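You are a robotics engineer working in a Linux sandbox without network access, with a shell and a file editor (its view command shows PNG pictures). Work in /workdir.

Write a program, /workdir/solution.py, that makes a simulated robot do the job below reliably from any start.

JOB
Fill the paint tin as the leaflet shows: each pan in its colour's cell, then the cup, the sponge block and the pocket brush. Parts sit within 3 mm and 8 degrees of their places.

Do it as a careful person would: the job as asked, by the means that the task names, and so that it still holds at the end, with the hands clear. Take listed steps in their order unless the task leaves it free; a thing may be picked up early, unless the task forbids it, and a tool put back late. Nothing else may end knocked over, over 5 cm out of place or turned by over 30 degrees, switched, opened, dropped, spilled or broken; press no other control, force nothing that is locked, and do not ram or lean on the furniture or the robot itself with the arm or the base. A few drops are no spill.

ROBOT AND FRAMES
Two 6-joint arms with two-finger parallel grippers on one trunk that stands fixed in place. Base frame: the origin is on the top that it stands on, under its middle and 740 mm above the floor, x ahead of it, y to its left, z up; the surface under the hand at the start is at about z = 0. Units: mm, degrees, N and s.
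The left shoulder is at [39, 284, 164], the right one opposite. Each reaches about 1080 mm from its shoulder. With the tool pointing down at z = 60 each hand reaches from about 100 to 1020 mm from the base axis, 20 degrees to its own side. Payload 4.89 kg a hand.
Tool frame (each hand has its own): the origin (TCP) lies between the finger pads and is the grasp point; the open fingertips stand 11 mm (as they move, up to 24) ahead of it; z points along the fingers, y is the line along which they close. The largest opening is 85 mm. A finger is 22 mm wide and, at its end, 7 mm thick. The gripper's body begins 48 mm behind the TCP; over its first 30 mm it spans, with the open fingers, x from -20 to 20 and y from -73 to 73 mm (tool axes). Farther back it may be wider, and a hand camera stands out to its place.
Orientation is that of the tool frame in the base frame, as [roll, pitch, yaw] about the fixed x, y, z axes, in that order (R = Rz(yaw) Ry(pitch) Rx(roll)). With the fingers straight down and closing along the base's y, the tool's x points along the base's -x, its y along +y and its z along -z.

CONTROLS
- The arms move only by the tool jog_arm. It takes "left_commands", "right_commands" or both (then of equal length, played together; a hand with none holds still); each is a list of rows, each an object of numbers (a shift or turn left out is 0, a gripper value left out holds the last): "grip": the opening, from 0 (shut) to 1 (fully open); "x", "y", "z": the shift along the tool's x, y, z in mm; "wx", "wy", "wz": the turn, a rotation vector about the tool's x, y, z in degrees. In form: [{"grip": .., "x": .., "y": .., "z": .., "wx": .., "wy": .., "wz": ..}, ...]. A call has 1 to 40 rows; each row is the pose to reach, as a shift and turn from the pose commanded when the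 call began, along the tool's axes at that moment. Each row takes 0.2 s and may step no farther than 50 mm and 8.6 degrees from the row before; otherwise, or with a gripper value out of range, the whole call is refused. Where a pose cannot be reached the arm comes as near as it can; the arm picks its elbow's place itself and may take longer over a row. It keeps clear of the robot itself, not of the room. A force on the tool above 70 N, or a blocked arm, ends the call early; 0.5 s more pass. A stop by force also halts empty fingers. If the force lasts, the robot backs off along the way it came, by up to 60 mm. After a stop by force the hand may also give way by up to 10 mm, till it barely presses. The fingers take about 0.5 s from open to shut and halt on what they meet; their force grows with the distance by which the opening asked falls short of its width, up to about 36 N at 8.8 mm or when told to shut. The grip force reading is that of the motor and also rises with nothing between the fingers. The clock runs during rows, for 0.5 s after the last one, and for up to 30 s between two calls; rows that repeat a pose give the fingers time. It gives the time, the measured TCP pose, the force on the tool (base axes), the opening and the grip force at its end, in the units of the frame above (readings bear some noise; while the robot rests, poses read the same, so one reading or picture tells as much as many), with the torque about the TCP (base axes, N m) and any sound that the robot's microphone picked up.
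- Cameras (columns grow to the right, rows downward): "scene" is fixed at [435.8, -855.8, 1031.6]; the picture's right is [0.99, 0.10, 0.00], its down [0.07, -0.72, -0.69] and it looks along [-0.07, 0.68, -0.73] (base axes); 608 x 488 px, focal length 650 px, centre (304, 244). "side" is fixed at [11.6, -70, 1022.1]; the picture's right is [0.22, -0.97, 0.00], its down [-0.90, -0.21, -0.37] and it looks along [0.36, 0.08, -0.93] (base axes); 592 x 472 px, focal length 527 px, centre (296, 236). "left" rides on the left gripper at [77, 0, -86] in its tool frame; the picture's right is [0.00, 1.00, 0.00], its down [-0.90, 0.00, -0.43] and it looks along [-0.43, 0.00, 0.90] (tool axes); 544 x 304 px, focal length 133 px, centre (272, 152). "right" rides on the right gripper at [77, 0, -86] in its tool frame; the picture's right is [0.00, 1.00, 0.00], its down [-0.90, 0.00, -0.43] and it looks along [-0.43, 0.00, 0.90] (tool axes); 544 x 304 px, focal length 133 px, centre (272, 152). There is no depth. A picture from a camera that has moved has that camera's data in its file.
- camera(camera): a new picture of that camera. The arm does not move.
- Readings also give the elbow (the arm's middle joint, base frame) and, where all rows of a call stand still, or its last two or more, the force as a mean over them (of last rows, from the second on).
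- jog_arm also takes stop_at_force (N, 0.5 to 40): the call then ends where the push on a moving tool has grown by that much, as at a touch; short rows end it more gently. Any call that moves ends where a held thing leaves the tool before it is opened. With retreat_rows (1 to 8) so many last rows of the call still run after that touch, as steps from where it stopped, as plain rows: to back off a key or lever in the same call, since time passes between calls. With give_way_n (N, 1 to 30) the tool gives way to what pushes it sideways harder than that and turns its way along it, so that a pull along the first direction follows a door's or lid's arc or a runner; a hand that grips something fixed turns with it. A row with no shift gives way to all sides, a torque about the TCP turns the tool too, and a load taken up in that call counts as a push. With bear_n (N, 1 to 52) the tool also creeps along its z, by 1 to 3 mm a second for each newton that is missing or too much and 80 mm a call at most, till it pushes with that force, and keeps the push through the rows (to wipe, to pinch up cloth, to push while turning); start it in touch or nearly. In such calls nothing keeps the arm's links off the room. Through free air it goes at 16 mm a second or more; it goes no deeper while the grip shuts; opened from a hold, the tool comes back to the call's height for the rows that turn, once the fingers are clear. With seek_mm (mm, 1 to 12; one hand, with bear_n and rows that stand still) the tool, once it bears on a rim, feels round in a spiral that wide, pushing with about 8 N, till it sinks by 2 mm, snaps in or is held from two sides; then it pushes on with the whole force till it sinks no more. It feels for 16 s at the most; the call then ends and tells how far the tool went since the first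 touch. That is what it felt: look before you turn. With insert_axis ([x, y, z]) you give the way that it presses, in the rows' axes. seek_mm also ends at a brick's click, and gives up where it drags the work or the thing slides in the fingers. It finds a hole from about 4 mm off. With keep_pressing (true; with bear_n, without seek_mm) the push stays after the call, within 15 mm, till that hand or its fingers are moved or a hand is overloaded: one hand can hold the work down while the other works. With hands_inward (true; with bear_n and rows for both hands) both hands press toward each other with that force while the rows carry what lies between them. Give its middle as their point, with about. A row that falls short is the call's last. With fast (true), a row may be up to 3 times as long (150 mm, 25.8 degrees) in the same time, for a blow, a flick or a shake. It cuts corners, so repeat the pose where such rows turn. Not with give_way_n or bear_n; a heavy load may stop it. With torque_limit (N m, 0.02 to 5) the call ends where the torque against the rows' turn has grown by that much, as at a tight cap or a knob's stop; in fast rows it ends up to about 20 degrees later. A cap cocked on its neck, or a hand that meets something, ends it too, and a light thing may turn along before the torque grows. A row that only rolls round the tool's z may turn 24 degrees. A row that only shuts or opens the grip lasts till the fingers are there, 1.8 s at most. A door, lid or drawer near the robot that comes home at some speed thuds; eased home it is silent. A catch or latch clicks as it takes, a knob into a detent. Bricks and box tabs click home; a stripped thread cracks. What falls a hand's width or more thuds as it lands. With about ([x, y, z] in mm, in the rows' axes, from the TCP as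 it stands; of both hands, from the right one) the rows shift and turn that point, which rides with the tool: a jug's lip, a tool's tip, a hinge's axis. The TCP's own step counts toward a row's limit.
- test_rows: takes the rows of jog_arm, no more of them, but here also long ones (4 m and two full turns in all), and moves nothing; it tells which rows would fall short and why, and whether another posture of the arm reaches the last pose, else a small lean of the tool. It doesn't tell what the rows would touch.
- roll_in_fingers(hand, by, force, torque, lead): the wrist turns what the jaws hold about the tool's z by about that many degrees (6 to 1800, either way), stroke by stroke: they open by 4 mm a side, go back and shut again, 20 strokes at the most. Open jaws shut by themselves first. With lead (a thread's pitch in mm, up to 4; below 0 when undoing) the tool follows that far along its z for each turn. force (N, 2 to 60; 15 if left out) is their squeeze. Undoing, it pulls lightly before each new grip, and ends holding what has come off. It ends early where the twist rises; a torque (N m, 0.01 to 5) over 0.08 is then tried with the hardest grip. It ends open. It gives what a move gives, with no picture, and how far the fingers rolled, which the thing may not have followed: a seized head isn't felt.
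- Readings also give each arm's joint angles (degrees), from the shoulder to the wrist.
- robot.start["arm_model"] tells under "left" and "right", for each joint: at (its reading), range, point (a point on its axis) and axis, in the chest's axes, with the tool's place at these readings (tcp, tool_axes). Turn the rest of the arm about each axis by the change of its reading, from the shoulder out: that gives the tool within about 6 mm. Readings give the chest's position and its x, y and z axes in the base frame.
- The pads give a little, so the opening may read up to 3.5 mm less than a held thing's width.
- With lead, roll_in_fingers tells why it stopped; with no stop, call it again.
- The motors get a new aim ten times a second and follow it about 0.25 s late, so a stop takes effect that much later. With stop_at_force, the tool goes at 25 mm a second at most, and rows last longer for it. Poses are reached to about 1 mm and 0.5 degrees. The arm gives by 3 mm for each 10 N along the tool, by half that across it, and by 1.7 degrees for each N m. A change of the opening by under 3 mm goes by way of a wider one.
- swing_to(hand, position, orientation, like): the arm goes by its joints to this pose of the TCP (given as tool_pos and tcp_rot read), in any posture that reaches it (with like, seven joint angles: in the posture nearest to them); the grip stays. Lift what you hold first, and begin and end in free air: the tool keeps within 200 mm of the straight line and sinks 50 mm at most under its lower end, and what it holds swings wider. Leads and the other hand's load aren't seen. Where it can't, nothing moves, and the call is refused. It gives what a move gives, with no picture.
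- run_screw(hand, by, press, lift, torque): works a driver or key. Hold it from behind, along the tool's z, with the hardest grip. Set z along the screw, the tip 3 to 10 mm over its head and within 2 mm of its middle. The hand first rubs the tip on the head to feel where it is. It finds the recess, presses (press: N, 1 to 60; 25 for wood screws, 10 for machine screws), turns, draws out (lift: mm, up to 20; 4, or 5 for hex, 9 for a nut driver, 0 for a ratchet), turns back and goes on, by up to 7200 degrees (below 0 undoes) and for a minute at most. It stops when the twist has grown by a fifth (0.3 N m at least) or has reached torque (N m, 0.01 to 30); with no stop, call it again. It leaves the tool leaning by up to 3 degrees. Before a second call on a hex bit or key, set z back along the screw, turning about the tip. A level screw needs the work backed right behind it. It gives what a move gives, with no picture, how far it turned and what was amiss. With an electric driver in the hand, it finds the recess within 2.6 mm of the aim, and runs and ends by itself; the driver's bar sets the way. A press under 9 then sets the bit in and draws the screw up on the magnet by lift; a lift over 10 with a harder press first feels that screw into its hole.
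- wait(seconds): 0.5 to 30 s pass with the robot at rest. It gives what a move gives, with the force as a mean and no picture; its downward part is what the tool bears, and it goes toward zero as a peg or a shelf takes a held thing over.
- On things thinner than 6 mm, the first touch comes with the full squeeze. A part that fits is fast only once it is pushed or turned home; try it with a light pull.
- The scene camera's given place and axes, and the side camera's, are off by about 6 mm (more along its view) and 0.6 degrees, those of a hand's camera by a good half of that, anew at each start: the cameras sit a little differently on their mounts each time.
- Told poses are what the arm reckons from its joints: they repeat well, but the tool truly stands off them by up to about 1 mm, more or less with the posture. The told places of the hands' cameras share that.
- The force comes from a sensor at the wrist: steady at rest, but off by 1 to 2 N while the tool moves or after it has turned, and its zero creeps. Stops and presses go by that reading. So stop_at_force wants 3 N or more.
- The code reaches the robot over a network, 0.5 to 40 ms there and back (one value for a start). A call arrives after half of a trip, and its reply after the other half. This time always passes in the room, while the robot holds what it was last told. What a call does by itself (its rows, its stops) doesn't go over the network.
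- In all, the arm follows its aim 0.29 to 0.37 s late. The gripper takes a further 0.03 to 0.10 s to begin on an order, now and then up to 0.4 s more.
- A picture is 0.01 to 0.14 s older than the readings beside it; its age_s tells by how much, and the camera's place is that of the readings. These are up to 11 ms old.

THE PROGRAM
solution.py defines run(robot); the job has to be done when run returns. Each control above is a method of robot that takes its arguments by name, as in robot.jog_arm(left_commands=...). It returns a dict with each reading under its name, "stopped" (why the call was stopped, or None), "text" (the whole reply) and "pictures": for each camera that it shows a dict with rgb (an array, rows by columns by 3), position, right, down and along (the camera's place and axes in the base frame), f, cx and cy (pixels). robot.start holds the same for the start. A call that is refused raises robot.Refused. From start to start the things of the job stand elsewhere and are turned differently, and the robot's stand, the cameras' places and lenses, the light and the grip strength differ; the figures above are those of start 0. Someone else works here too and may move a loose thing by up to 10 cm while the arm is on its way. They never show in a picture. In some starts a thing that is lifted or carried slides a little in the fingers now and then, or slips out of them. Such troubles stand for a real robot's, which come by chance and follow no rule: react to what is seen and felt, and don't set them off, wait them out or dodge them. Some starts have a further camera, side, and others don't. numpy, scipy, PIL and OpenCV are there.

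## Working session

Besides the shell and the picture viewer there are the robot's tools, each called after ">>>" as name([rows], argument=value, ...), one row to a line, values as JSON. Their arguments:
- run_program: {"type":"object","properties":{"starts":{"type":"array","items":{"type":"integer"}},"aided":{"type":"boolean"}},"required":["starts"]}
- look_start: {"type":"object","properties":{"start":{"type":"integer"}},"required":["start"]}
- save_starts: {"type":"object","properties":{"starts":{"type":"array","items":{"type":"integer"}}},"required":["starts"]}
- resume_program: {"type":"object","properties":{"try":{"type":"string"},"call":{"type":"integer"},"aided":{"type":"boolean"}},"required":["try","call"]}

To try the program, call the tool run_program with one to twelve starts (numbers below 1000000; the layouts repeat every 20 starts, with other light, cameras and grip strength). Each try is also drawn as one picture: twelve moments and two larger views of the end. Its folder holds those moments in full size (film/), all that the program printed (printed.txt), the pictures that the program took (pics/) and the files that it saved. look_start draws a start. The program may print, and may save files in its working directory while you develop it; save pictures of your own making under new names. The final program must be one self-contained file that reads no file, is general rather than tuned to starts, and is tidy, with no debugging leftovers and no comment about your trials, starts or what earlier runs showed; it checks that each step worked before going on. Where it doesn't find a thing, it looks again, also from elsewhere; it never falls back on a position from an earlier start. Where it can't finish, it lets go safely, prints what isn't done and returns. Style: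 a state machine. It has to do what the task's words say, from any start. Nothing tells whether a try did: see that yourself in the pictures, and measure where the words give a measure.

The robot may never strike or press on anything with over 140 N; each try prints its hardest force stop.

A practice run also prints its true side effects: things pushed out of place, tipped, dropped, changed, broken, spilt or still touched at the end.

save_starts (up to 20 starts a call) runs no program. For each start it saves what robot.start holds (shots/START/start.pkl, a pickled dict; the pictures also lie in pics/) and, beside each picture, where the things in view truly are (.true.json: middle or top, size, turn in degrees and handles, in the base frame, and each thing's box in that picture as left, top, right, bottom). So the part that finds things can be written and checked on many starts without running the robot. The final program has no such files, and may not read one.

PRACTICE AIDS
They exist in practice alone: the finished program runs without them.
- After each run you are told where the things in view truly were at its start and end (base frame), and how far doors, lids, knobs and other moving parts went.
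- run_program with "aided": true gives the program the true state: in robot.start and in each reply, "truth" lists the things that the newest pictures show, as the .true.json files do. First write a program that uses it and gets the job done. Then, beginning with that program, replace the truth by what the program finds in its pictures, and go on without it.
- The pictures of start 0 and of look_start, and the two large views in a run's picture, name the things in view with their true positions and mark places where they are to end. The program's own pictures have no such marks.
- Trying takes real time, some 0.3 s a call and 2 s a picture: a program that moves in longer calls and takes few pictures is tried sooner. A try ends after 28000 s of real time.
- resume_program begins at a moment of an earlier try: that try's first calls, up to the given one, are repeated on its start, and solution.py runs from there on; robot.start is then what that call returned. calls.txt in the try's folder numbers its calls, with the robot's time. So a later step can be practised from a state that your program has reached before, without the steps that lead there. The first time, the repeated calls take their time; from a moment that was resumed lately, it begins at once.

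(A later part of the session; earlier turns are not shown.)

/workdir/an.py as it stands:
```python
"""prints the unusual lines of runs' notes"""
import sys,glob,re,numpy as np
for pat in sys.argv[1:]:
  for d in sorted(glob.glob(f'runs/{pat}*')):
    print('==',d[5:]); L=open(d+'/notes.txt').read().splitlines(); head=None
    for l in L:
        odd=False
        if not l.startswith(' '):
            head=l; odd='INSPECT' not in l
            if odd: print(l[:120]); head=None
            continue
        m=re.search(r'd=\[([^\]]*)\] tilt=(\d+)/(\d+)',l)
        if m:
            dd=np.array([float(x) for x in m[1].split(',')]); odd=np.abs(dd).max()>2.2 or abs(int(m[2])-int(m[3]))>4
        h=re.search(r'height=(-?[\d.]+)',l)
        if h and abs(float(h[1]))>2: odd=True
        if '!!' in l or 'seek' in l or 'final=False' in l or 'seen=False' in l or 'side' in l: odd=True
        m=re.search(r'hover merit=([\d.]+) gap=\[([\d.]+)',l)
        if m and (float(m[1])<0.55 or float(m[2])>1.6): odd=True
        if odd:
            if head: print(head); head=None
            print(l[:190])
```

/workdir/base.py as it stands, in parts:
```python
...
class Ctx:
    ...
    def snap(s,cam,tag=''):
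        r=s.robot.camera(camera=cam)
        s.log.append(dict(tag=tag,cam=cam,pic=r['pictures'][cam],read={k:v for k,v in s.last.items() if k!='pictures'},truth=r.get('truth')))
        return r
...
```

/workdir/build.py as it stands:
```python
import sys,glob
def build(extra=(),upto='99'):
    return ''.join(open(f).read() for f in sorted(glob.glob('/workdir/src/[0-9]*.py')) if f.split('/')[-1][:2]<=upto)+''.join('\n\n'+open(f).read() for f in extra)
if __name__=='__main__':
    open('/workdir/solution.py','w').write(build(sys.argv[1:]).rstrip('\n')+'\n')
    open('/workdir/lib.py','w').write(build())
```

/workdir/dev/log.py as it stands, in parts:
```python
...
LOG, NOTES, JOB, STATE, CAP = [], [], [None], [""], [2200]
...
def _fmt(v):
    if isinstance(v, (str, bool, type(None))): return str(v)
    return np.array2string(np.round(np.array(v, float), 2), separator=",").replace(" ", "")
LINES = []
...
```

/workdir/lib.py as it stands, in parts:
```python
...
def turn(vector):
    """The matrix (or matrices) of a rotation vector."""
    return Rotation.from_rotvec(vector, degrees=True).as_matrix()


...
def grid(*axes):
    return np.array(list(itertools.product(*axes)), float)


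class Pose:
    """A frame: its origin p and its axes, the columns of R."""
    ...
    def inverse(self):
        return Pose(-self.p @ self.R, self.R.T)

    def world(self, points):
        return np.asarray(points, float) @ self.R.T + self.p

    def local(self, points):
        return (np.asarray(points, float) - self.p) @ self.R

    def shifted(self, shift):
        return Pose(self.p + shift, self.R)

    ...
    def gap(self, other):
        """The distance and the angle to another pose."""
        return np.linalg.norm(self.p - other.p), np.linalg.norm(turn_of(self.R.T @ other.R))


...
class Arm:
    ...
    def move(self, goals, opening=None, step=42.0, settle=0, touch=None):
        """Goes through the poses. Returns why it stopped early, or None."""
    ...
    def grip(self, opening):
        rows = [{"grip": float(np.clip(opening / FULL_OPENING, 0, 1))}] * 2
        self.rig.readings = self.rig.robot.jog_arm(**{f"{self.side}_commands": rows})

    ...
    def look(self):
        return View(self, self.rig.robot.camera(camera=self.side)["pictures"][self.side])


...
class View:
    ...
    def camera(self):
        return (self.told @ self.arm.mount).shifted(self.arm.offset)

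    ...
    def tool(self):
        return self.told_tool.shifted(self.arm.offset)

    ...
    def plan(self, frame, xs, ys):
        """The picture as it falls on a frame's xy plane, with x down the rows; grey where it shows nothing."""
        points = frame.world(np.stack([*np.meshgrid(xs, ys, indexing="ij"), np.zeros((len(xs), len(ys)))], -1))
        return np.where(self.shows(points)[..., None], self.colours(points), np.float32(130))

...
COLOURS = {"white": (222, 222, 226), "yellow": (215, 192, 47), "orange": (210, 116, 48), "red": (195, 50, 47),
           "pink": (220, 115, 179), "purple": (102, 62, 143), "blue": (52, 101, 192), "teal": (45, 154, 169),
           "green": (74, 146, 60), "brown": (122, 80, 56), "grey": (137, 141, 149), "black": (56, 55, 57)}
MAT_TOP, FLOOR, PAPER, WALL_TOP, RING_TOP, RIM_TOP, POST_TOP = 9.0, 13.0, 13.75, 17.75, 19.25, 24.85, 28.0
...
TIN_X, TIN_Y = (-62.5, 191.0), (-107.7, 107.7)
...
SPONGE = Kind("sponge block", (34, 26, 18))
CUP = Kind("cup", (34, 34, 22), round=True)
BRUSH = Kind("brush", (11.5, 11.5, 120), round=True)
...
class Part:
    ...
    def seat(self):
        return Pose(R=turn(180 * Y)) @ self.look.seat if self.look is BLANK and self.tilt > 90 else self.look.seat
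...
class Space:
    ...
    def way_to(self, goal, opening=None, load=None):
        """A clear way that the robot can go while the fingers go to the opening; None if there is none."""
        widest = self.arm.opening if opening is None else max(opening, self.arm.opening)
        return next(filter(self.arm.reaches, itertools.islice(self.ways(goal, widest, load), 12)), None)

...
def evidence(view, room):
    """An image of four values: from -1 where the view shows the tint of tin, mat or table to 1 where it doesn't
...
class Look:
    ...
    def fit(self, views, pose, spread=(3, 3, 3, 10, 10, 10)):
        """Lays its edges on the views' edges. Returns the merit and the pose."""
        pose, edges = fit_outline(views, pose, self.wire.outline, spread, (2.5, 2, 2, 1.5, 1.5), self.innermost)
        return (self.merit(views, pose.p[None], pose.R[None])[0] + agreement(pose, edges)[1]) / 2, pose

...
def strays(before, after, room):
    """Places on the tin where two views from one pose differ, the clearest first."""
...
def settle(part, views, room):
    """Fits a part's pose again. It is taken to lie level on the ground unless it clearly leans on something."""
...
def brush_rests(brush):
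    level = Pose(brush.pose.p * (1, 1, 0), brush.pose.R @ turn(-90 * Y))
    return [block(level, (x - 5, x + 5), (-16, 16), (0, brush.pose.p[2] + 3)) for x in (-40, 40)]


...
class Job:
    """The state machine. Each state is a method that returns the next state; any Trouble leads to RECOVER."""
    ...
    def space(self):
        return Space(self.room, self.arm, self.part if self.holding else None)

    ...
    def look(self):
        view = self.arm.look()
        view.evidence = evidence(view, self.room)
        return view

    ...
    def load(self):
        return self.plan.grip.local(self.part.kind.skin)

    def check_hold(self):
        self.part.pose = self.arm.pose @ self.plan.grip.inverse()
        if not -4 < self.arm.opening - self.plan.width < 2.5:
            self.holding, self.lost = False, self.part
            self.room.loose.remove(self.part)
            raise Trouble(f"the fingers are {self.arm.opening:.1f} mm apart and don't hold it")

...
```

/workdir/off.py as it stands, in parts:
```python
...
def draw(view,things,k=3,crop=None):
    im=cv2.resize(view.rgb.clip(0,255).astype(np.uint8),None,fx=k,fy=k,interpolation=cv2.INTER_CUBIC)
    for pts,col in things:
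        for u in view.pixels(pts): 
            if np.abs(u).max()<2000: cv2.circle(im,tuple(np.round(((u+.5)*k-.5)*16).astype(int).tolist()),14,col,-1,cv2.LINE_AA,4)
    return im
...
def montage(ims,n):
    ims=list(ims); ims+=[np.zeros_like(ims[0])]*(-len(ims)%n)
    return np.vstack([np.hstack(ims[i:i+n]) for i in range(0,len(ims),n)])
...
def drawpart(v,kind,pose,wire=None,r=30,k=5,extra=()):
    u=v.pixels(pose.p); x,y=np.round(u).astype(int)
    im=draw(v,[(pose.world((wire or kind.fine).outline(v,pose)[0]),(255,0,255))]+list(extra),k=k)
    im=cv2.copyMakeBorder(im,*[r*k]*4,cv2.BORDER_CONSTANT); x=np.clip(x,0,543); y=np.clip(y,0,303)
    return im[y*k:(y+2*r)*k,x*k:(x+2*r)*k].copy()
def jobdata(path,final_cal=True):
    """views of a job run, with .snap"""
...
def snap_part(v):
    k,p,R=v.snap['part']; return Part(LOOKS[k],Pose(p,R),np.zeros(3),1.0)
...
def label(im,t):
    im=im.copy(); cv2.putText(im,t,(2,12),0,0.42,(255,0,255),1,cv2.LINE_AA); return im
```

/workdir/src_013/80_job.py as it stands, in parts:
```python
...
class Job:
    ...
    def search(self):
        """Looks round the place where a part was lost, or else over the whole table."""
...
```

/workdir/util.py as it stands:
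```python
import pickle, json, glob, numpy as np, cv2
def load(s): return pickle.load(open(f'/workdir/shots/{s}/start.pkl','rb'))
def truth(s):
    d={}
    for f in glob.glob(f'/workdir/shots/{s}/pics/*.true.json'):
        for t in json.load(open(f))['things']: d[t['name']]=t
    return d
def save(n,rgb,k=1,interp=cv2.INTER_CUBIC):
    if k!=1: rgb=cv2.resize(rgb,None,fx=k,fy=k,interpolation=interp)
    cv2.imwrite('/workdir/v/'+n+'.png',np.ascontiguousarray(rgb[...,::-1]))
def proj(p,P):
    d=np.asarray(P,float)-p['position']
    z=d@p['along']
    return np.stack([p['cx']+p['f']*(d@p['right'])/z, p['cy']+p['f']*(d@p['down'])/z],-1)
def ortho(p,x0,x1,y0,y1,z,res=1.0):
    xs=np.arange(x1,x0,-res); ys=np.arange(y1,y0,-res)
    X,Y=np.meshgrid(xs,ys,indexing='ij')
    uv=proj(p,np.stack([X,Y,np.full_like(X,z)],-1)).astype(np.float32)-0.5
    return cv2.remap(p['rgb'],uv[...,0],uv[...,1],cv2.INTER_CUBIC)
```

```bash
sleep 60; cat /tmp/t10.txt
```

```text
0 14 missing set() [('yellow p', 'paint', 'yellow', 0.61, [0.9, 0.9, -0.5], 0, 0), ('black pa', 'paint', 'black', 0.55, [0.0, 0.6, 0.1], 0, 28)]
1 14 missing set() [('close', 'grey pai', 'paint', 0.8, [1.9, -0.2, 0.6], 7, -1, 0)]
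10 12 missing set() [('black pa', 'paint', 'black', 0.87, [0.8, 0.4, -1.0], 12, 0), ('teal pai', 'paint', 'teal', 0.76, [2.7, -6.9, -12.1], -5, 27), ('close', 'teal pai', 'paint', 0.87, [0.4, -1.3, -1.0], -6, 1, 27), ('yellow p', 'paint', 'yellow', 0.58, [-0.2, -0.5, -0.5], 0, 0)]
12 12 missing set() [('yellow p', 'paint', 'yellow', 0.61, [-0.1, 2.4, -0.5], 0, 0)]
13 13 missing set() [('yellow p', 'paint', 'yellow', 0.72, [1.2, 3.2, 6.0], 24, 0)]
14 13 missing set() [('yellow p', 'paint', 'yellow', 0.6, [1.2, -0.1, -0.5], 0, 0)]
4 13 missing set() [('false', 'side', array([465., 336.,   9.]), np.float64(0.49))]
5 13 missing set() []
7 13 missing set() [('purple p', 'side', None, 1.0, [-2.9, 0.2, -0.5], 0, 90), ('close', 'purple p', 'side', 1.02, [-2.1, 0.3, -0.5], 0, 0, 90), ('black pa', 'paint', 'black', 0.82, [0.4, -0.3, -0.9], 9, 0)]
8 14 missing set() [('white pa', 'blank', None, 0.95, [-0.7, 0.1, 0.3], 5, 0), ('pink pai', 'blank', 'white', 0.93, [-0.1, 1.1, -0.5], 0, 180)]
Traceback (most recent call last):
  File "/workdir/t10.py", line 9, in <module>
    rig,room,views=dataset(s); T=alltruth(views); sv=[v for v in views if v.tag=='survey']; t0=time.time()
                   ~~~~~~~^^^
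  File "/workdir/off.py", line 28, in dataset
    C=pickle.load(open('/workdir/cal.pkl','rb')); room.tin=Pose(*C[s])
                                                                 ~^^^
KeyError: 6
```

```bash
cd /workdir; cat > dev/drop.py <<'E'
_carry = Job.carry
def _dropping_carry(self):
    if not hasattr(self, "dice"):
        self.dice = np.random.default_rng(int(abs(self.rig.robot.start["left_tool_pos"][0]) * 10 + self.room.tin.p[0] * 1000))
        self.to_drop = set(self.dice.choice(list(COLOURS), 4, replace=False).tolist()) | {str(self.dice.choice([CUP.name, SPONGE.name, BRUSH.name]))}
    result = _carry(self)
    if self.plan.final and self.name in self.to_drop:
        self.to_drop.remove(self.name)
        at = self.room.tin.world((self.dice.uniform(-50, 50) if self.dice.random() < 0.7 else self.dice.uniform(75, 150), self.dice.uniform(-90, 90), 0))
        goal = Pose((*at[:2], self.arm.aim.p[2] + self.dice.uniform(0, 12)), turn(self.dice.uniform(-40, 40) * Z) @ self.arm.aim.R)
        way = self.space().way_to(goal, load=self.load())
        if way:
            self.arm.move(way)
            self.arm.grip(self.plan.width + 12)
            self.rig.readings = self.rig.robot.wait(seconds=1)
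            v = self.look()
            T = LOG[-1]["truth"] or []
            t = [t for t in T if self.name.split()[0] in t["name"]]
            LINES.append(f"  DROP {self.name} at {_fmt(self.room.tin.local(at).round())} -> " + (f"{_fmt(self.room.tin.local(t[0]['centre']).round())} tilt={t[0]['tilt']} world {t[0]['centre']}" if t else "?"))
            self.check_hold()
    return result
Job.carry = _dropping_carry
E
python3 build.py dev/log.py dev/drop.py; python3 -c "import solution"
```

```text
(no output)
```

>>> run_program(starts=[26,51], aided=true)

```text
start 26: the program ran to its end; ended at 1130 s after 1082 calls; force stops 0; side effects: none; picture: runs/014_start26/film.png
truly, at the start (base frame, mm): white paint pan middle [423.0, -168.0, 17.0], turned 153.0 degrees; yellow paint pan middle [222.0, 271.0, 17.0], turned 150.0 degrees; orange paint pan middle [242.0, -97.0, 17.0], turned -37.0 degrees; red paint pan middle [281.0, 396.0, 17.0], turned -79.0 degrees; pink paint pan middle [531.0, -201.0, 8.0], turned 21.0 degrees; purple paint pan middle [316.0, 485.0, 8.0], turned 108.0 degrees; blue paint pan middle [482.0, -258.0, 17.0], turned 66.0 degrees; teal paint pan middle [270.0, 282.0, 17.0], turned -118.0 degrees; green paint pan middle [263.0, -167.0, 17.0], turned 98.0 degrees; brown paint pan middle [344.0, 350.0, 17.0], turned 97.0 degrees; grey paint pan middle [371.0, -287.0, 8.0], turned -153.0 degrees; black paint pan middle [327.0, 248.0, 17.0], turned -8.0 degrees; small water cup middle [494.0, -72.0, 20.0], turned -91.0 degrees; sponge block middle [400.0, -79.0, 18.0], turned -81.0 degrees; pocket brush middle [390.0, 409.0, 23.0], turned 90.0 degrees; leaflet middle [624.0, 93.0, 133.0], turned -90.0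 degrees
truly, at the end (base frame, mm): white paint pan middle [320.0, 187.0, 21.0], turned -90.0 degrees; yellow paint pan middle [319.0, 163.0, 21.0], turned 90.0 degrees; orange paint pan middle [320.0, 139.0, 21.0], turned 90.0 degrees; red paint pan middle [319.0, 115.0, 21.0], turned -90.0 degrees; pink paint pan middle [319.0, 91.0, 21.0], turned 90.0 degrees; purple paint pan middle [319.0, 67.0, 21.0], turned -90.0 degrees; blue paint pan middle [262.0, 187.0, 21.0], turned 90.0 degrees; teal paint pan middle [261.0, 163.0, 21.0], turned -90.0 degrees; green paint pan middle [262.0, 139.0, 21.0], turned 90.0 degrees; brown paint pan middle [261.0, 115.0, 21.0], turned -90.0 degrees; grey paint pan middle [261.0, 92.0, 21.0], turned -90.0 degrees; black paint pan middle [261.0, 67.0, 21.0], turned -90.0 degrees; small water cup middle [321.0, 23.0, 24.0], turned -153.0 degrees; sponge block middle [260.0, 23.0, 22.0], turned -90.0 degrees; pocket brush middle [291.0, 120.0, 27.0], turned 0.0 degrees; leaflet middle [624.0, 93.0, 133.0], turned -90.0 degrees
truly, parts that move: paint tin lid turns from 0 (shut) to 180 (open) degrees: 180 at the start, 180 to 180 on the way, 180 at the end
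carry (yellow): the fingers are 31.2 mm apart and don't hold it
carry (pink): the fingers are 31.2 mm apart and don't hold it
carry (red): the fingers are 42.1 mm apart and don't hold it
carry (brown): the fingers are 42.1 mm apart and don't hold it
carry (cup): the fingers are 46.8 mm apart and don't hold it
pick (brush): no grip has room
pick (brush): no grip has room
pick (brush): no grip has room
pick (brush): no grip has room
pick (brush): no grip has room
pick (brush): no grip has room
pick (brush): no grip has room
pick (brush): no grip has room
pick (brush): no grip has room
pick (brush): no grip has room
pick (brush): no grip has room
pick (brush): no grip has room
pick (brush): no grip has room
pick (brush): no grip has room
pick (brush): no grip has room
Not in place: brush
cpu 83 time 1130 pics 258 tries 41

start 51: the program ran to its end; ended at 1223 s after 1168 calls; force stops 0; side effects: none; picture: runs/014_start51/film.png
truly, at the start (base frame, mm): white paint pan middle [430.0, -225.0, 17.0], turned -151.0 degrees; yellow paint pan middle [487.0, 436.0, 17.0], turned 96.0 degrees; orange paint pan middle [403.0, -89.0, 17.0], turned 22.0 degrees; red paint pan middle [398.0, 316.0, 17.0], turned -153.0 degrees; pink paint pan middle [310.0, -246.0, 17.0], turned 93.0 degrees; purple paint pan middle [255.0, 413.0, 17.0], turned -91.0 degrees; blue paint pan middle [354.0, -45.0, 17.0], turned 40.0 degrees; teal paint pan middle [427.0, 448.0, 17.0], turned -7.0 degrees; green paint pan middle [446.0, -308.0, 8.0], turned 135.0 degrees; brown paint pan middle [480.0, 249.0, 17.0], turned 152.0 degrees; grey paint pan middle [484.0, -31.0, 17.0], turned 100.0 degrees; black paint pan middle [225.0, 337.0, 17.0], turned 105.0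 degrees; small water cup middle [452.0, -156.0, 20.0], turned -177.0 degrees; sponge block middle [386.0, -162.0, 18.0], turned 94.0 degrees; pocket brush middle [390.0, 409.0, 23.0], turned 90.0 degrees; leaflet middle [617.0, 107.0, 133.0], turned -91.0 degrees
truly, at the end (base frame, mm): white paint pan middle [320.0, 186.0, 21.0], turned -90.0 degrees; yellow paint pan middle [320.0, 163.0, 21.0], turned 90.0 degrees; orange paint pan middle [320.0, 139.0, 21.0], turned 90.0 degrees; red paint pan middle [320.0, 114.0, 21.0], turned 90.0 degrees; pink paint pan middle [320.0, 90.0, 21.0], turned 90.0 degrees; purple paint pan middle [320.0, 67.0, 21.0], turned 90.0 degrees; blue paint pan middle [262.0, 186.0, 21.0], turned -90.0 degrees; teal paint pan middle [262.0, 162.0, 21.0], turned -90.0 degrees; green paint pan middle [165.0, 164.0, 8.0], turned -50.0 degrees; brown paint pan middle [262.0, 115.0, 21.0], turned 90.0 degrees; grey paint pan middle [261.0, 90.0, 21.0], turned 90.0 degrees; black paint pan middle [262.0, 66.0, 21.0], turned 90.0 degrees; small water cup middle [322.0, 23.0, 24.0], turned 169.0 degrees; sponge block middle [259.0, 23.0, 22.0], turned 91.0 degrees; pocket brush middle [291.0, 127.0, 27.0], turned 0.0 degrees; leaflet middle [617.0, 107.0, 133.0], turned -91.0 degrees
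truly, parts that move: paint tin lid turns from 0 (shut) to 180 (open) degrees: 180 at the start, 180 to 180 on the way, 180 at the end
carry (blue): the fingers are 42.0 mm apart and don't hold it
carry (green): the fingers are 42.0 mm apart and don't hold it
pick (green): it isn't where it was seen
pick (green): no grip has room
pick (grey): it isn't where it was seen
carry (grey): the fingers are 30.8 mm apart and don't hold it
pick (grey): no grip has room
pick (grey): no grip has room
pick (grey): no grip has room
pick (grey): no grip has room
carry (black): the fingers are 42.0 mm apart and don't hold it
carry (cup): the fingers are 46.4 mm apart and don't hold it
Not in place: green
cpu 85 time 1223 pics 290 tries 46
```

```bash
cd /workdir; python3 - <<'E'
f='an.py'; s=open(f).read()
s=s.replace("or 'side' in l:","or 'side' in l or 'DROP' in l or 'stray' in l or 'peer' in l or 'ok=False' in l:")
s=s.replace("        if odd:\n            if head","        m=re.search(r'\\] check merit=(-?[\\d.]+) gap=\\[([\\d.]+)',l)\n        if m and (float(m[1])<0.5 or float(m[2])>1.6): odd=True\n        if odd:\n            if head")
s=s.replace("print(l[:190])","print(l[:150])")
open(f,'w').write(s)
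E
python3 an.py 014_start26 | head -75
```

```text
== 014_start26
86s INSPECT yellow look0 [222.,270.,17.] tilt0 m0.61
  DROP yellow at [92.,86.,0.] -> [85.,88.,26.] tilt=27 world [376.0, 188.0, 26.0]
117s RECOVER yellow look0 [386.,188.,59.] tilt0 m0.89
118s SEARCH_TIN yellow look0 [386.,188.,59.] tilt0 m0.89
  [34] stray spot=[384.4,184.66,13.] merit=0.86
132s INSPECT yellow look0 [376.,188.,27.] tilt29 m0.86
  plan left final=False w=19.0 depth=-0.3 lean=1 look0 flat=False tilt=29 m=0.91
156s INSPECT yellow look0 [401.,265.,17.] tilt0 m0.91
  [44] insert shift=[-0.04,-0.17,-0.01] height=2.8 seen=True true yellow d=[0.2,-0.,-0.7] tilt=0/0 yaw=90.0
  [44] seek height=0.1 moved=[-1.68,0.06,0.1] true yellow d=[-0.4,-0.1,-0.4] tilt=1/1 yaw=90.0
190s INSPECT white look1 [423.,-168.,16.] tilt0 m0.89
  [53] peer rims=[0.14,0.44,0.22,0.15]
274s INSPECT pink look0 [532.,-201.,8.] tilt0 m0.83
  DROP pink at [76.,81.,0.] -> [116.,79.,23.] tilt=90 world [407.0, 179.0, 23.0]
303s RECOVER pink look0 [368.,181.,61.] tilt0 m0.91
304s SEARCH_TIN pink look0 [368.,181.,61.] tilt0 m0.91
  [73] stray spot=[406.4,180.67,13.] merit=1.01
317s INSPECT pink look2 [406.,179.,23.] tilt90 m1.01
  [76] paint side p=[-4.2,-5.02]
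  plan left final=False w=30.0 depth=-2.8 lean=0 look2 flat=True tilt=90 m=0.96
342s INSPECT pink look2 [401.,265.,18.] tilt90 m0.96
  [81] paint side p=[-4.12,-4.93]
  plan left final=False w=30.0 depth=-3.5 lean=45 look2 flat=True tilt=90 m=0.96
404s INSPECT red look0 [281.,396.,16.] tilt0 m0.91
  plan left final=False w=19.0 depth=4.1 lean=8 look0 flat=True tilt=0 m=0.93
440s INSPECT red look0 [416.,326.,17.] tilt0 m0.93
  DROP red at [-45.,15.,0.] -> [-20.,30.,26.] tilt=180 world [271.0, 130.0, 26.0]
467s RECOVER red look0 [246.,117.,55.] tilt0 m0.96
468s SEARCH_TIN red look0 [246.,117.,55.] tilt0 m0.96
  [104] stray spot=[290.43,128.61,13.] merit=0.59
479s INSPECT red look3 [280.,134.,43.] tilt87 m0.59
  plan left final=False w=30.0 depth=-2.9 lean=33 look1 flat=False tilt=176 m=0.82
  [109] put down height=-0.29 true red pa d=[1.1,-0.1,0.1] tilt=95/90 yaw=-150.0
509s INSPECT red look1 [401.,265.,18.] tilt90 m0.82
  [112] paint side p=[-3.68,-4.55]
  plan left final=False w=30.0 depth=-3.2 lean=45 look2 flat=True tilt=90 m=0.99
576s INSPECT purple look0 [316.,485.,7.] tilt0 m0.91
  [126] insert shift=[-1.15,-0.09,-0.] height=2.8 seen=True true purple d=[-0.8,-0.3,-0.7] tilt=0/0 yaw=-90.0
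  [126] seek height=0.1 moved=[0.54,2.73,0.1] true purple d=[-1.4,-0.6,-0.4] tilt=1/1 yaw=-90.0
646s INSPECT blue look0 [482.,-258.,16.] tilt0 m0.96
  [141] check merit=0.98 gap=[1.88,1.38] unlike=0.23 true blue p d=[-1.,2.,0.5] tilt=0/0 yaw=90.0
704s INSPECT grey look0 [371.,-287.,8.] tilt0 m0.74
  [154] insert shift=[-0.7,0.85,-0.37] height=3.1 seen=True true grey p d=[0.1,0.8,-0.4] tilt=0/0 yaw=-90.0
  [154] seek height=0.1 moved=[-1.75,0.4,0.1] true grey p d=[-0.,0.7,-0.4] tilt=1/1 yaw=-90.0
742s INSPECT brown look0 [344.,350.,16.] tilt0 m0.95
  DROP brown at [144.,-65.,0.] -> [144.,-66.,21.] tilt=0 world [435.0, 34.0, 21.0]
772s RECOVER brown look0 [435.,35.,61.] tilt0 m0.92
773s SEARCH_TIN brown look0 [435.,35.,61.] tilt0 m0.92
  [165] stray spot=[428.48,32.69,13.] merit=0.94
786s INSPECT brown look0 [434.,34.,21.] tilt0 m0.94
  [171] check merit=0.89 gap=[2.15,1.14] unlike=0.05 true brown  d=[-2.1,1.,0.5] tilt=0/0 yaw=-90.0
820s INSPECT black look0 [327.,248.,16.] tilt0 m0.92
  [178] check merit=0.94 gap=[2.45,0.12] unlike=0.02 true black  d=[-2.1,1.,0.5] tilt=0/0 yaw=-90.0
847s INSPECT cup look5 [494.,-72.,20.] tilt0 m0.82
  DROP cup at [92.,42.,0.] -> [89.,44.,24.] tilt=0 world [380.0, 144.0, 24.0]
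879s RECOVER cup look5 [383.,143.,60.] tilt0 m0.67
880s SEARCH_TIN cup look5 [383.,143.,60.] tilt0 m0.67
  [188] stray spot=[382.42,142.66,13.] merit=0.49
892s INSPECT cup look5 [380.,144.,24.] tilt0 m0.49
  [194] check merit=0.6 gap=[2.05,0.31] unlike=0.09 true small  d=[-2.5,0.8,-0.] tilt=0/0 yaw=-153.0
921s INSPECT sponge block look4 [400.,-79.,18.] tilt0 m0.87
  [200] insert shift=[-1.32,1.14,-0.24] height=4. seen=True true sponge d=[0.3,0.1,-1.] tilt=0/0 yaw=-90.0
  [200] seek height=-1.1 moved=[0.53,-0.21,-1.1] true sponge d=[0.2,-0.7,-1.1] tilt=0/0 yaw=-90.0
960s INSPECT brush look6 [390.,409.,23.] tilt90 m1.02
  [206] gripped slip=[0.35,0.,0.94] true pocket d=[-6.8,-0.9,-8.3] tilt=90/90 yaw=89.0
  [206] lifted  true pocket d=[-7.1,-0.6,-9.3] tilt=90/90 yaw=89.0
  [207] insert shift=[-0.75,1.34,-0.24] height=0.35 seen=True true pocket d=[-7.2,-0.3,-8.4] tilt=90/90 yaw=0.0
  [208] check merit=0.32 gap=[0.7,0.57] unlike=0.17 true pocket d=[0.1,-6.3,-0.] tilt=90/90 yaw=0.0
990s INSPECT brush look6 [290.,127.,34.] tilt90 m0.77
  !! PICK: no grip has room
997s RECOVER brush look6 [290.,120.,27.] tilt90 m0.78
1000s INSPECT brush look6 [290.,120.,27.] tilt90 m0.78
  !! PICK: no grip has room
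1005s RECOVER brush look6 [290.,120.,27.] tilt90 m0.75
```

```bash
cd /workdir; python3 an.py 014_start51 | grep -v "insert shift\|seek h" | head -80; grep -h "recheck" runs/014_start26/notes.txt | cut -c1-70
```

```text
== 014_start51
88s INSPECT yellow look0 [487.,436.,17.] tilt0 m0.71
  [31] check merit=0.44 gap=[0.91,1.76] unlike=0.08 true yellow d=[0.7,0.5,0.5] tilt=0/0 yaw=90.0
123s INSPECT white look1 [429.,-226.,16.] tilt0 m0.90
  [39] peer rims=[0.23,0.18,0.24,0.14]
239s INSPECT red look0 [397.,315.,17.] tilt0 m0.96
278s INSPECT purple look0 [255.,412.,16.] tilt0 m0.95
  plan left final=False w=19.0 depth=3.4 lean=15 look0 flat=True tilt=0 m=0.89
371s INSPECT blue look0 [353.,-45.,17.] tilt0 m0.94
  DROP blue at [107.,1.,0.] -> [108.,1.,21.] tilt=0 world [398.0, 101.0, 21.0]
398s RECOVER blue look0 [398.,101.,58.] tilt0 m0.98
400s SEARCH_TIN blue look0 [398.,101.,58.] tilt0 m0.98
  [92] stray spot=[397.65,100.03,13.] merit=0.97
411s INSPECT blue look0 [397.,100.,21.] tilt0 m0.97
447s INSPECT green look0 [446.,-308.,7.] tilt0 m0.92
  DROP green at [-45.,67.,0.] -> [-125.,64.,8.] tilt=0 world [165.0, 164.0, 8.0]
478s RECOVER green look0 [245.,167.,59.] tilt0 m0.91
480s SEARCH_TIN green look0 [245.,167.,59.] tilt0 m0.91
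  [108] stray spot=[259.69,174.09,13.] merit=0.49
493s INSPECT green look0 [257.,173.,45.] tilt16 m0.49
  [111] paint side p=[-5.,-4.29]
  [112] hover merit=0.26 gap=[0.9,2.51]
  !! PICK: it isn't where it was seen
508s RECOVER green look3 [260.,162.,44.] tilt93 m0.48
518s SEARCH_TIN green look0 [225.,336.,16.] tilt0 m0.91
  [119] stray spot=[259.69,176.09,13.] merit=0.51
533s SEARCH_TIN green look0 [225.,336.,16.] tilt0 m0.91
  [126] stray spot=[345.63,40.05,13.] merit=None
  [129] stray spot=[319.64,70.06,13.] merit=None
  [132] stray spot=[339.66,112.05,13.] merit=0.54
553s INSPECT green look0 [347.,108.,18.] tilt29 m0.54
  !! PICK: no grip has room
560s RECOVER green look0 [339.,116.,19.] tilt36 m0.49
652s INSPECT grey look0 [339.,116.,19.] tilt36 m0.49
  [172] hover merit=0.31 gap=[3.14,0.86]
  !! PICK: it isn't where it was seen
666s RECOVER grey look0 [342.,115.,30.] tilt18 m0.48
667s INSPECT grey look0 [483.,-32.,17.] tilt0 m0.90
  plan right final=False w=30.0 depth=3.7 lean=0 look0 flat=True tilt=0 m=0.88
705s INSPECT grey look0 [445.,-80.,17.] tilt0 m0.88
  DROP grey at [-7.,46.,0.] -> [1.,8.,24.] tilt=119 world [291.0, 108.0, 24.0]
731s RECOVER grey look0 [283.,146.,59.] tilt0 m0.84
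732s SEARCH_TIN grey look0 [283.,146.,59.] tilt0 m0.84
  [186] stray spot=[291.66,110.08,13.] merit=0.78
745s INSPECT grey look2 [290.,108.,25.] tilt50 m0.78
  [189] paint side p=[-5.42,-5.47]
  !! PICK: no grip has room
751s RECOVER grey look2 [289.,108.,26.] tilt48 m0.76
756s INSPECT grey look0 [342.,115.,30.] tilt18 m0.48
  !! PICK: no grip has room
761s RECOVER grey look0 [345.,122.,21.] tilt24 m0.52
772s SEARCH_TIN grey look2 [289.,108.,26.] tilt48 m0.76
  [199] stray spot=[291.66,110.08,13.] merit=0.71
781s INSPECT grey look2 [289.,107.,27.] tilt49 m0.71
  [202] paint side p=[-5.42,-5.45]
  !! PICK: no grip has room
787s RECOVER grey look2 [289.,108.,25.] tilt49 m0.82
792s INSPECT grey look2 [289.,108.,25.] tilt49 m0.82
  [205] paint side p=[-5.39,-5.54]
  !! PICK: no grip has room
798s RECOVER grey look2 [289.,108.,25.] tilt47 m0.78
803s INSPECT grey look2 [289.,108.,25.] tilt47 m0.78
  [208] paint side p=[-5.4,-5.41]
  [209] hover merit=0.49 gap=[1.5,0.94]
  [209] gripped slip=[0.12,0.,-0.17] true grey p d=[-2.5,1.,3.4] tilt=119/46 yaw=9.0
  plan left final=False w=30.0 depth=-3.0 lean=1 look2 flat=False tilt=46 m=0.76
  [209] lifted  true grey p d=[-2.3,0.9,3.] tilt=119/46 yaw=9.0
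  [210] put down height=5.1 true grey p d=[-0.8,1.,2.7] tilt=166/0 yaw=-60.0
829s INSPECT grey look2 [295.,-66.,22.] tilt0 m0.76
  plan left final=False w=30.0 depth=-1.3 lean=37 look1 flat=True tilt=180 m=0.92
866s INSPECT grey look1 [295.,-65.,19.] tilt90 m0.92
  [218] paint side p=[-4.71,-4.79]
  plan right final=False w=30.0 depth=-2.7 lean=45 look2 flat=True tilt=90 m=0.93
901s INSPECT grey look2 [295.,-65.,16.] tilt0 m0.93
975s INSPECT black look0 [225.,336.,16.] tilt0 m0.91
  plan left final=False w=30.0 depth=2.1 lean=22 look0 flat=True tilt=0 m=0.95
1005s INSPECT black look0 [371.,280.,17.] tilt0 m0.95
  DROP black at [145.,17.,0.] -> [145.,18.,21.] tilt=0 world [435.0, 118.0, 21.0]
1030s RECOVER black look0 [435.,117.,54.] tilt0 m0.95
1031s SEARCH_TIN black look0 [435.,117.,54.] tilt0 m0.95
  [257] recheck merit=0.84 gap=[0.72,0.89] unlike=0.05
  [257] recheck merit=0.7 gap=[0.52,0.13] unlike=0.14
  [257] recheck merit=0.83 gap=[0.61,0.19] unlike=0.17
  [257] recheck merit=0.84 gap=[0.55,0.4] unlike=0.19
  [257] recheck merit=0.96 gap=[1.27,0.] unlike=0.11
  [257] recheck merit=0.94 gap=[1.33,0.3] unlike=0.19
  [257] recheck merit=0.87 gap=[1.71,0.13] unlike=0.1
  [257] recheck merit=0.83 gap=[1.26,0.1] unlike=0.12
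  [257] recheck merit=0.88 gap=[1.42,0.28] unlike=0.15
  [257] recheck merit=0.74 gap=[1.7,0.46] unlike=0.18
  [257] recheck merit=0.89 gap=[0.82,0.05] unlike=0.13
  [257] recheck merit=0.99 gap=[1.12,0.09] unlike=0.09
  [257] recheck merit=0.82 gap=[1.41,0.81] unlike=0.29
  [257] recheck merit=0.86 gap=[1.15,0.38] unlike=0.21
```

```bash
cd /workdir; sed -n '/447s INSPECT green/,/652s INSPECT/p' runs/014_start51/notes.txt | cut -c1-110 | tail -22; cat > t18.py <<'E'
from off import *
ims=[]
for r in ('014_start26','014_start51'):
    rig,room,views=jobdata(r); before=None; prev=None
    for v in views:
        if v.tag=='overview': before=v
        if v.tag=='search_tin' and v.camera.p[2]>260:
            xs, ys = (np.arange(low - 30, high + 30, 2.0) for low, high in (TIN_X, TIN_Y))
            a,b=(w.plan(room.tin.shifted(RIM_TOP*Z),xs,ys) for w in (before,v))
            d=(128+300*(np.log(b+20)-np.log(a+20))).clip(0,255)
            im=cv2.resize(np.hstack([b,d]).clip(0,255).astype(np.uint8),None,fx=1.25,fy=1.25)
            for s in strays(before,v,room):
                l=room.tin.local(s); cv2.circle(im,(int((l[1]-ys[0])/2*1.25),int((l[0]-xs[0])/2*1.25)),9,(255,0,255),1)
            ims.append(label(im,f"{r[9:]} {v.index} {v.snap['name']} {np.round(before.camera.gap(v.camera),1)}"))
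save('a',montage(ims,4))
E
python3 t18.py
```

```text
518s SEARCH_TIN green look0 [225.,336.,16.] tilt0 m0.91
  [119] stray spot=[259.69,176.09,13.] merit=0.51
528s INSPECT green look0 [260.,186.,21.] tilt0 m0.51
533s SEARCH_TIN green look0 [225.,336.,16.] tilt0 m0.91
  [126] stray spot=[345.63,40.05,13.] merit=None
  [129] stray spot=[319.64,70.06,13.] merit=None
  [132] stray spot=[339.66,112.05,13.] merit=0.54
553s INSPECT green look0 [347.,108.,18.] tilt29 m0.54
  !! PICK: no grip has room
560s RECOVER green look0 [339.,116.,19.] tilt36 m0.49
565s INSPECT green look0 [483.,-31.,17.] tilt0 m0.78
576s INSPECT green look0 [483.,-31.,17.] tilt0 m0.90
583s INSPECT green look0 [483.,-32.,17.] tilt0 m0.88
591s INSPECT green look0 [483.,-31.,17.] tilt0 m0.90
599s INSPECT green look0 [483.,-31.,17.] tilt0 m0.86
606s INSPECT green look0 [483.,-31.,17.] tilt0 m0.89
614s INSPECT green look0 [483.,-31.,17.] tilt0 m0.92
622s INSPECT green look0 [483.,-31.,17.] tilt0 m0.90
630s INSPECT green look0 [483.,-31.,17.] tilt0 m0.90
637s INSPECT green look0 [483.,-31.,17.] tilt0 m0.90
645s INSPECT green look0 [483.,-31.,17.] tilt0 m0.91
652s INSPECT grey look0 [339.,116.,19.] tilt36 m0.49
```

View /workdir/v/a.png

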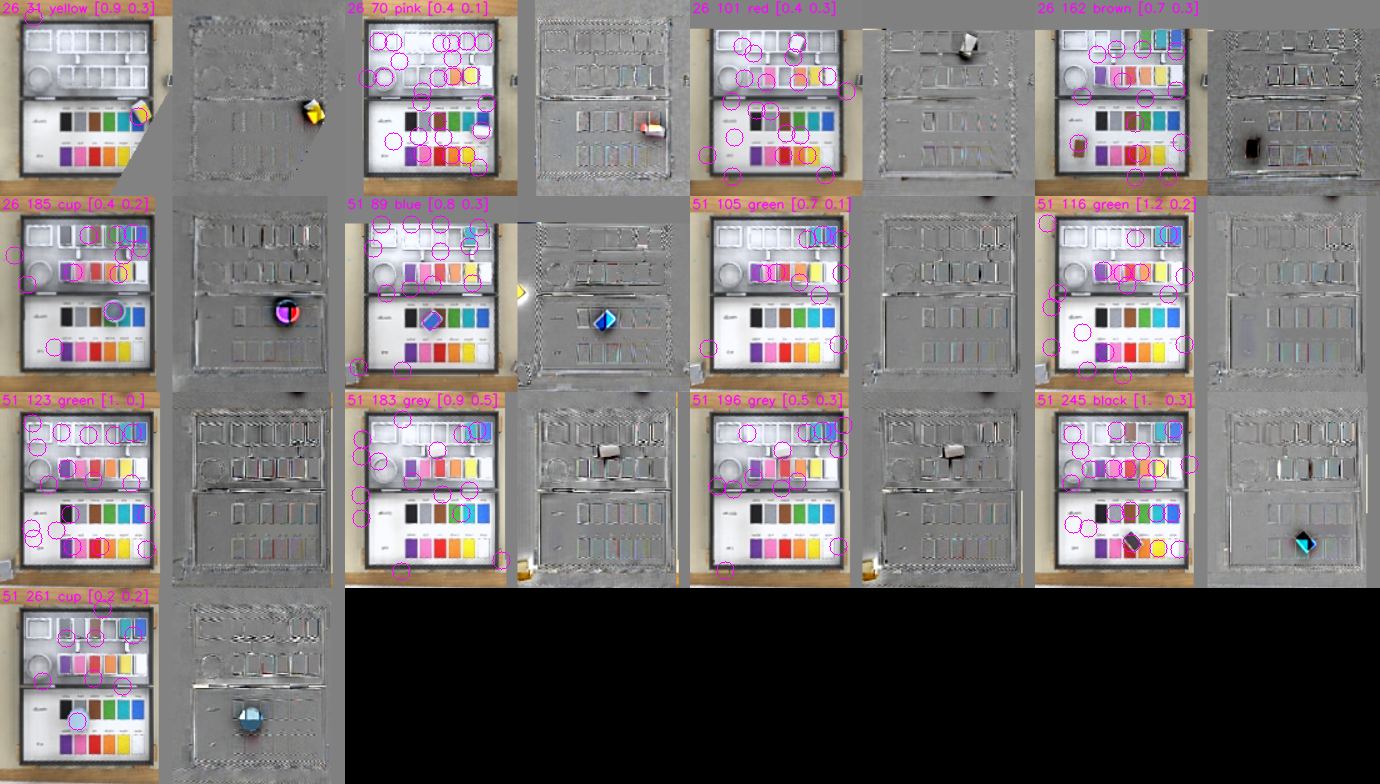

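```bash
cd /workdir; cat > t19.py <<'E'
from off import *
rig,room,views=jobdata('014_start26')
vs=views[203:207]; print([(v.tag,v.camera.p.round(),v.snap['part'][1].round(1)) for v in views[203:209]])
t=[t for n,t in vs[0].truth.items() if 'brush' in n][0]; print(t)
p=snap_part(views[203]); room.rests=brush_rests(p)
for v in vs: v.evidence=evidence(v,room)
q=snap_part(views[206]); ims=[]
for V in (vs[:3],vs):
    m,pose=q.look.fit(V,q.seen); print(round(m,2),(pose@q.seat.inverse()).p.round(1),pose.R[:,2].round(2))
for v in vs: ims.append(drawpart(v,None,q.seen,q.look.wire,r=55,k=3))
settle(q,vs,room); print(q.pose.p,q.flat)
for v in vs: ims.append(drawpart(v,None,q.seen,q.look.wire,r=55,k=3))
save('a',montage(ims,4))
E
python3 t19.py
```

```text
[('inspect', array([494., 407., 158.]), array([389.7, 409. ,  22.9])), ('inspect', array([353., 408., 158.]), array([389.7, 409. ,  22.9])), ('inspect', array([421., 477., 158.]), array([389.7, 409. ,  22.9])), ('pick', array([304., 408., 153.]), array([381.9, 410.3,  14.8])), ('insert', array([287., 203., 161.]), array([290.6, 126.5,  56.5])), ('check', array([287., 203., 161.]), array([290.3, 127.2,  33.6]))]
{'name': 'pocket brush', 'centre': [389.0, 410.0, 23.0], 'size': [12.0, 12.0, 120.0], 'yaw': 90.0, 'tilt': 90, 'foot_top_z': [16.0, 30.0]}
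0.62 [382.4 410.4  14.8] [ 1.   -0.01  0.03]
0.64 [382.4 410.5  14.9] [ 1.   -0.01  0.03]
[382.21149915 410.42662773  14.75393122] True
```

View /workdir/v/a.png

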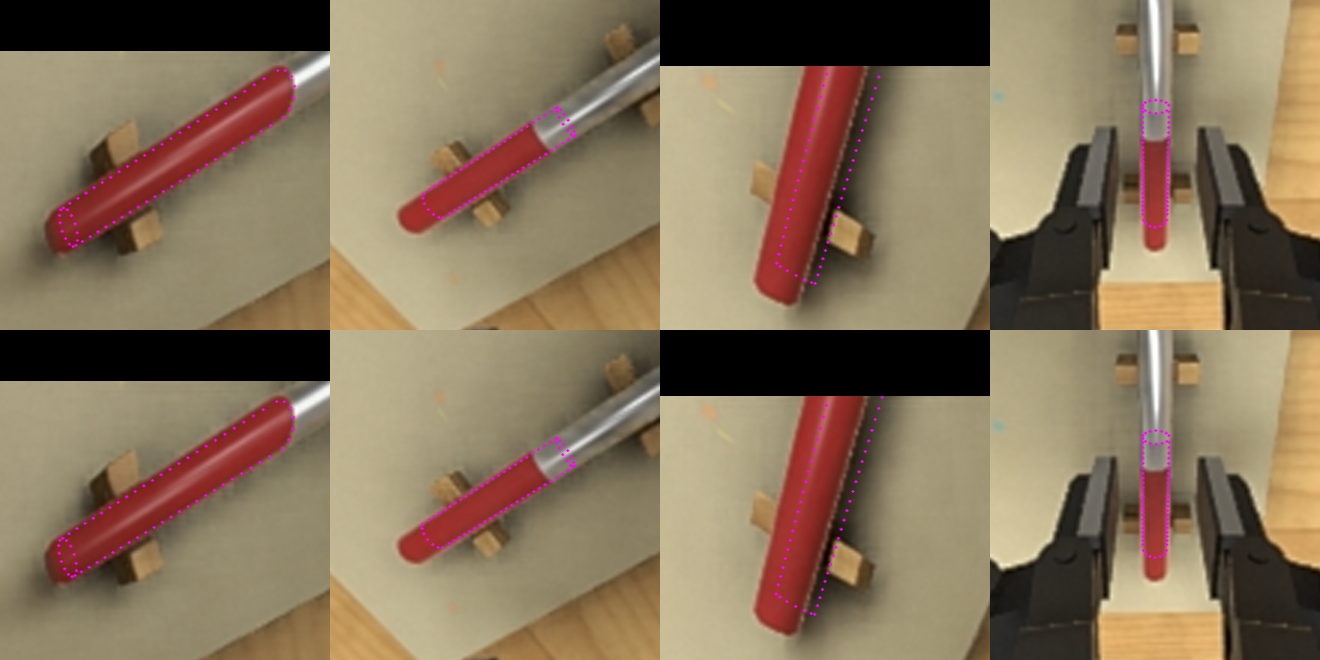

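```bash
cd /workdir; cat > t20.py <<'E'
from off import *
ims=[]
for r in ('014_start26','014_start51','012_start0','012_start5','012_start12','012_start8','011_start6'):
    rig,room,views=jobdata(r)
    for v in views:
        if v.tag=='insert' and v.snap['name']=='brush':
            g=Pose(*v.snap['grip'][:2]); pose=v.tool@g.inverse()
            t=[t for n,t in v.truth.items() if 'brush' in n][0]
            print(r,v.index,g.R[2].round(1),((t['centre']-pose.p)@v.tool.R).round(1))
            im=draw(v,[(pose.world(grid((0,),(0,),(-60,0,60)))+5*Z,(0,255,0))],k=2)
            ims.append(im[:,452:636])
save('a',montage(ims,7))
E
python3 t20.py
```

```text
014_start26 207 [-1.  0.  0.] [-7.5 -0.6 -8.5]
014_start51 283 [-1.  0.  0.] [1.2 0.9 0.8]
012_start0 162 [-1.  0.  0.] [-0.7 -0.3  0.1]
012_start5 159 [-1.  0.  0.] [0.6 1.  1.8]
012_start12 154 [-1.  0.  0.] [-1.9  0.1 -1. ]
012_start8 238 [-1.  0.  0.] [-0.1 -0.1 -0.5]
011_start6 123 [-1.  0.  0.] [-1.5 -1.3  0.1]
```

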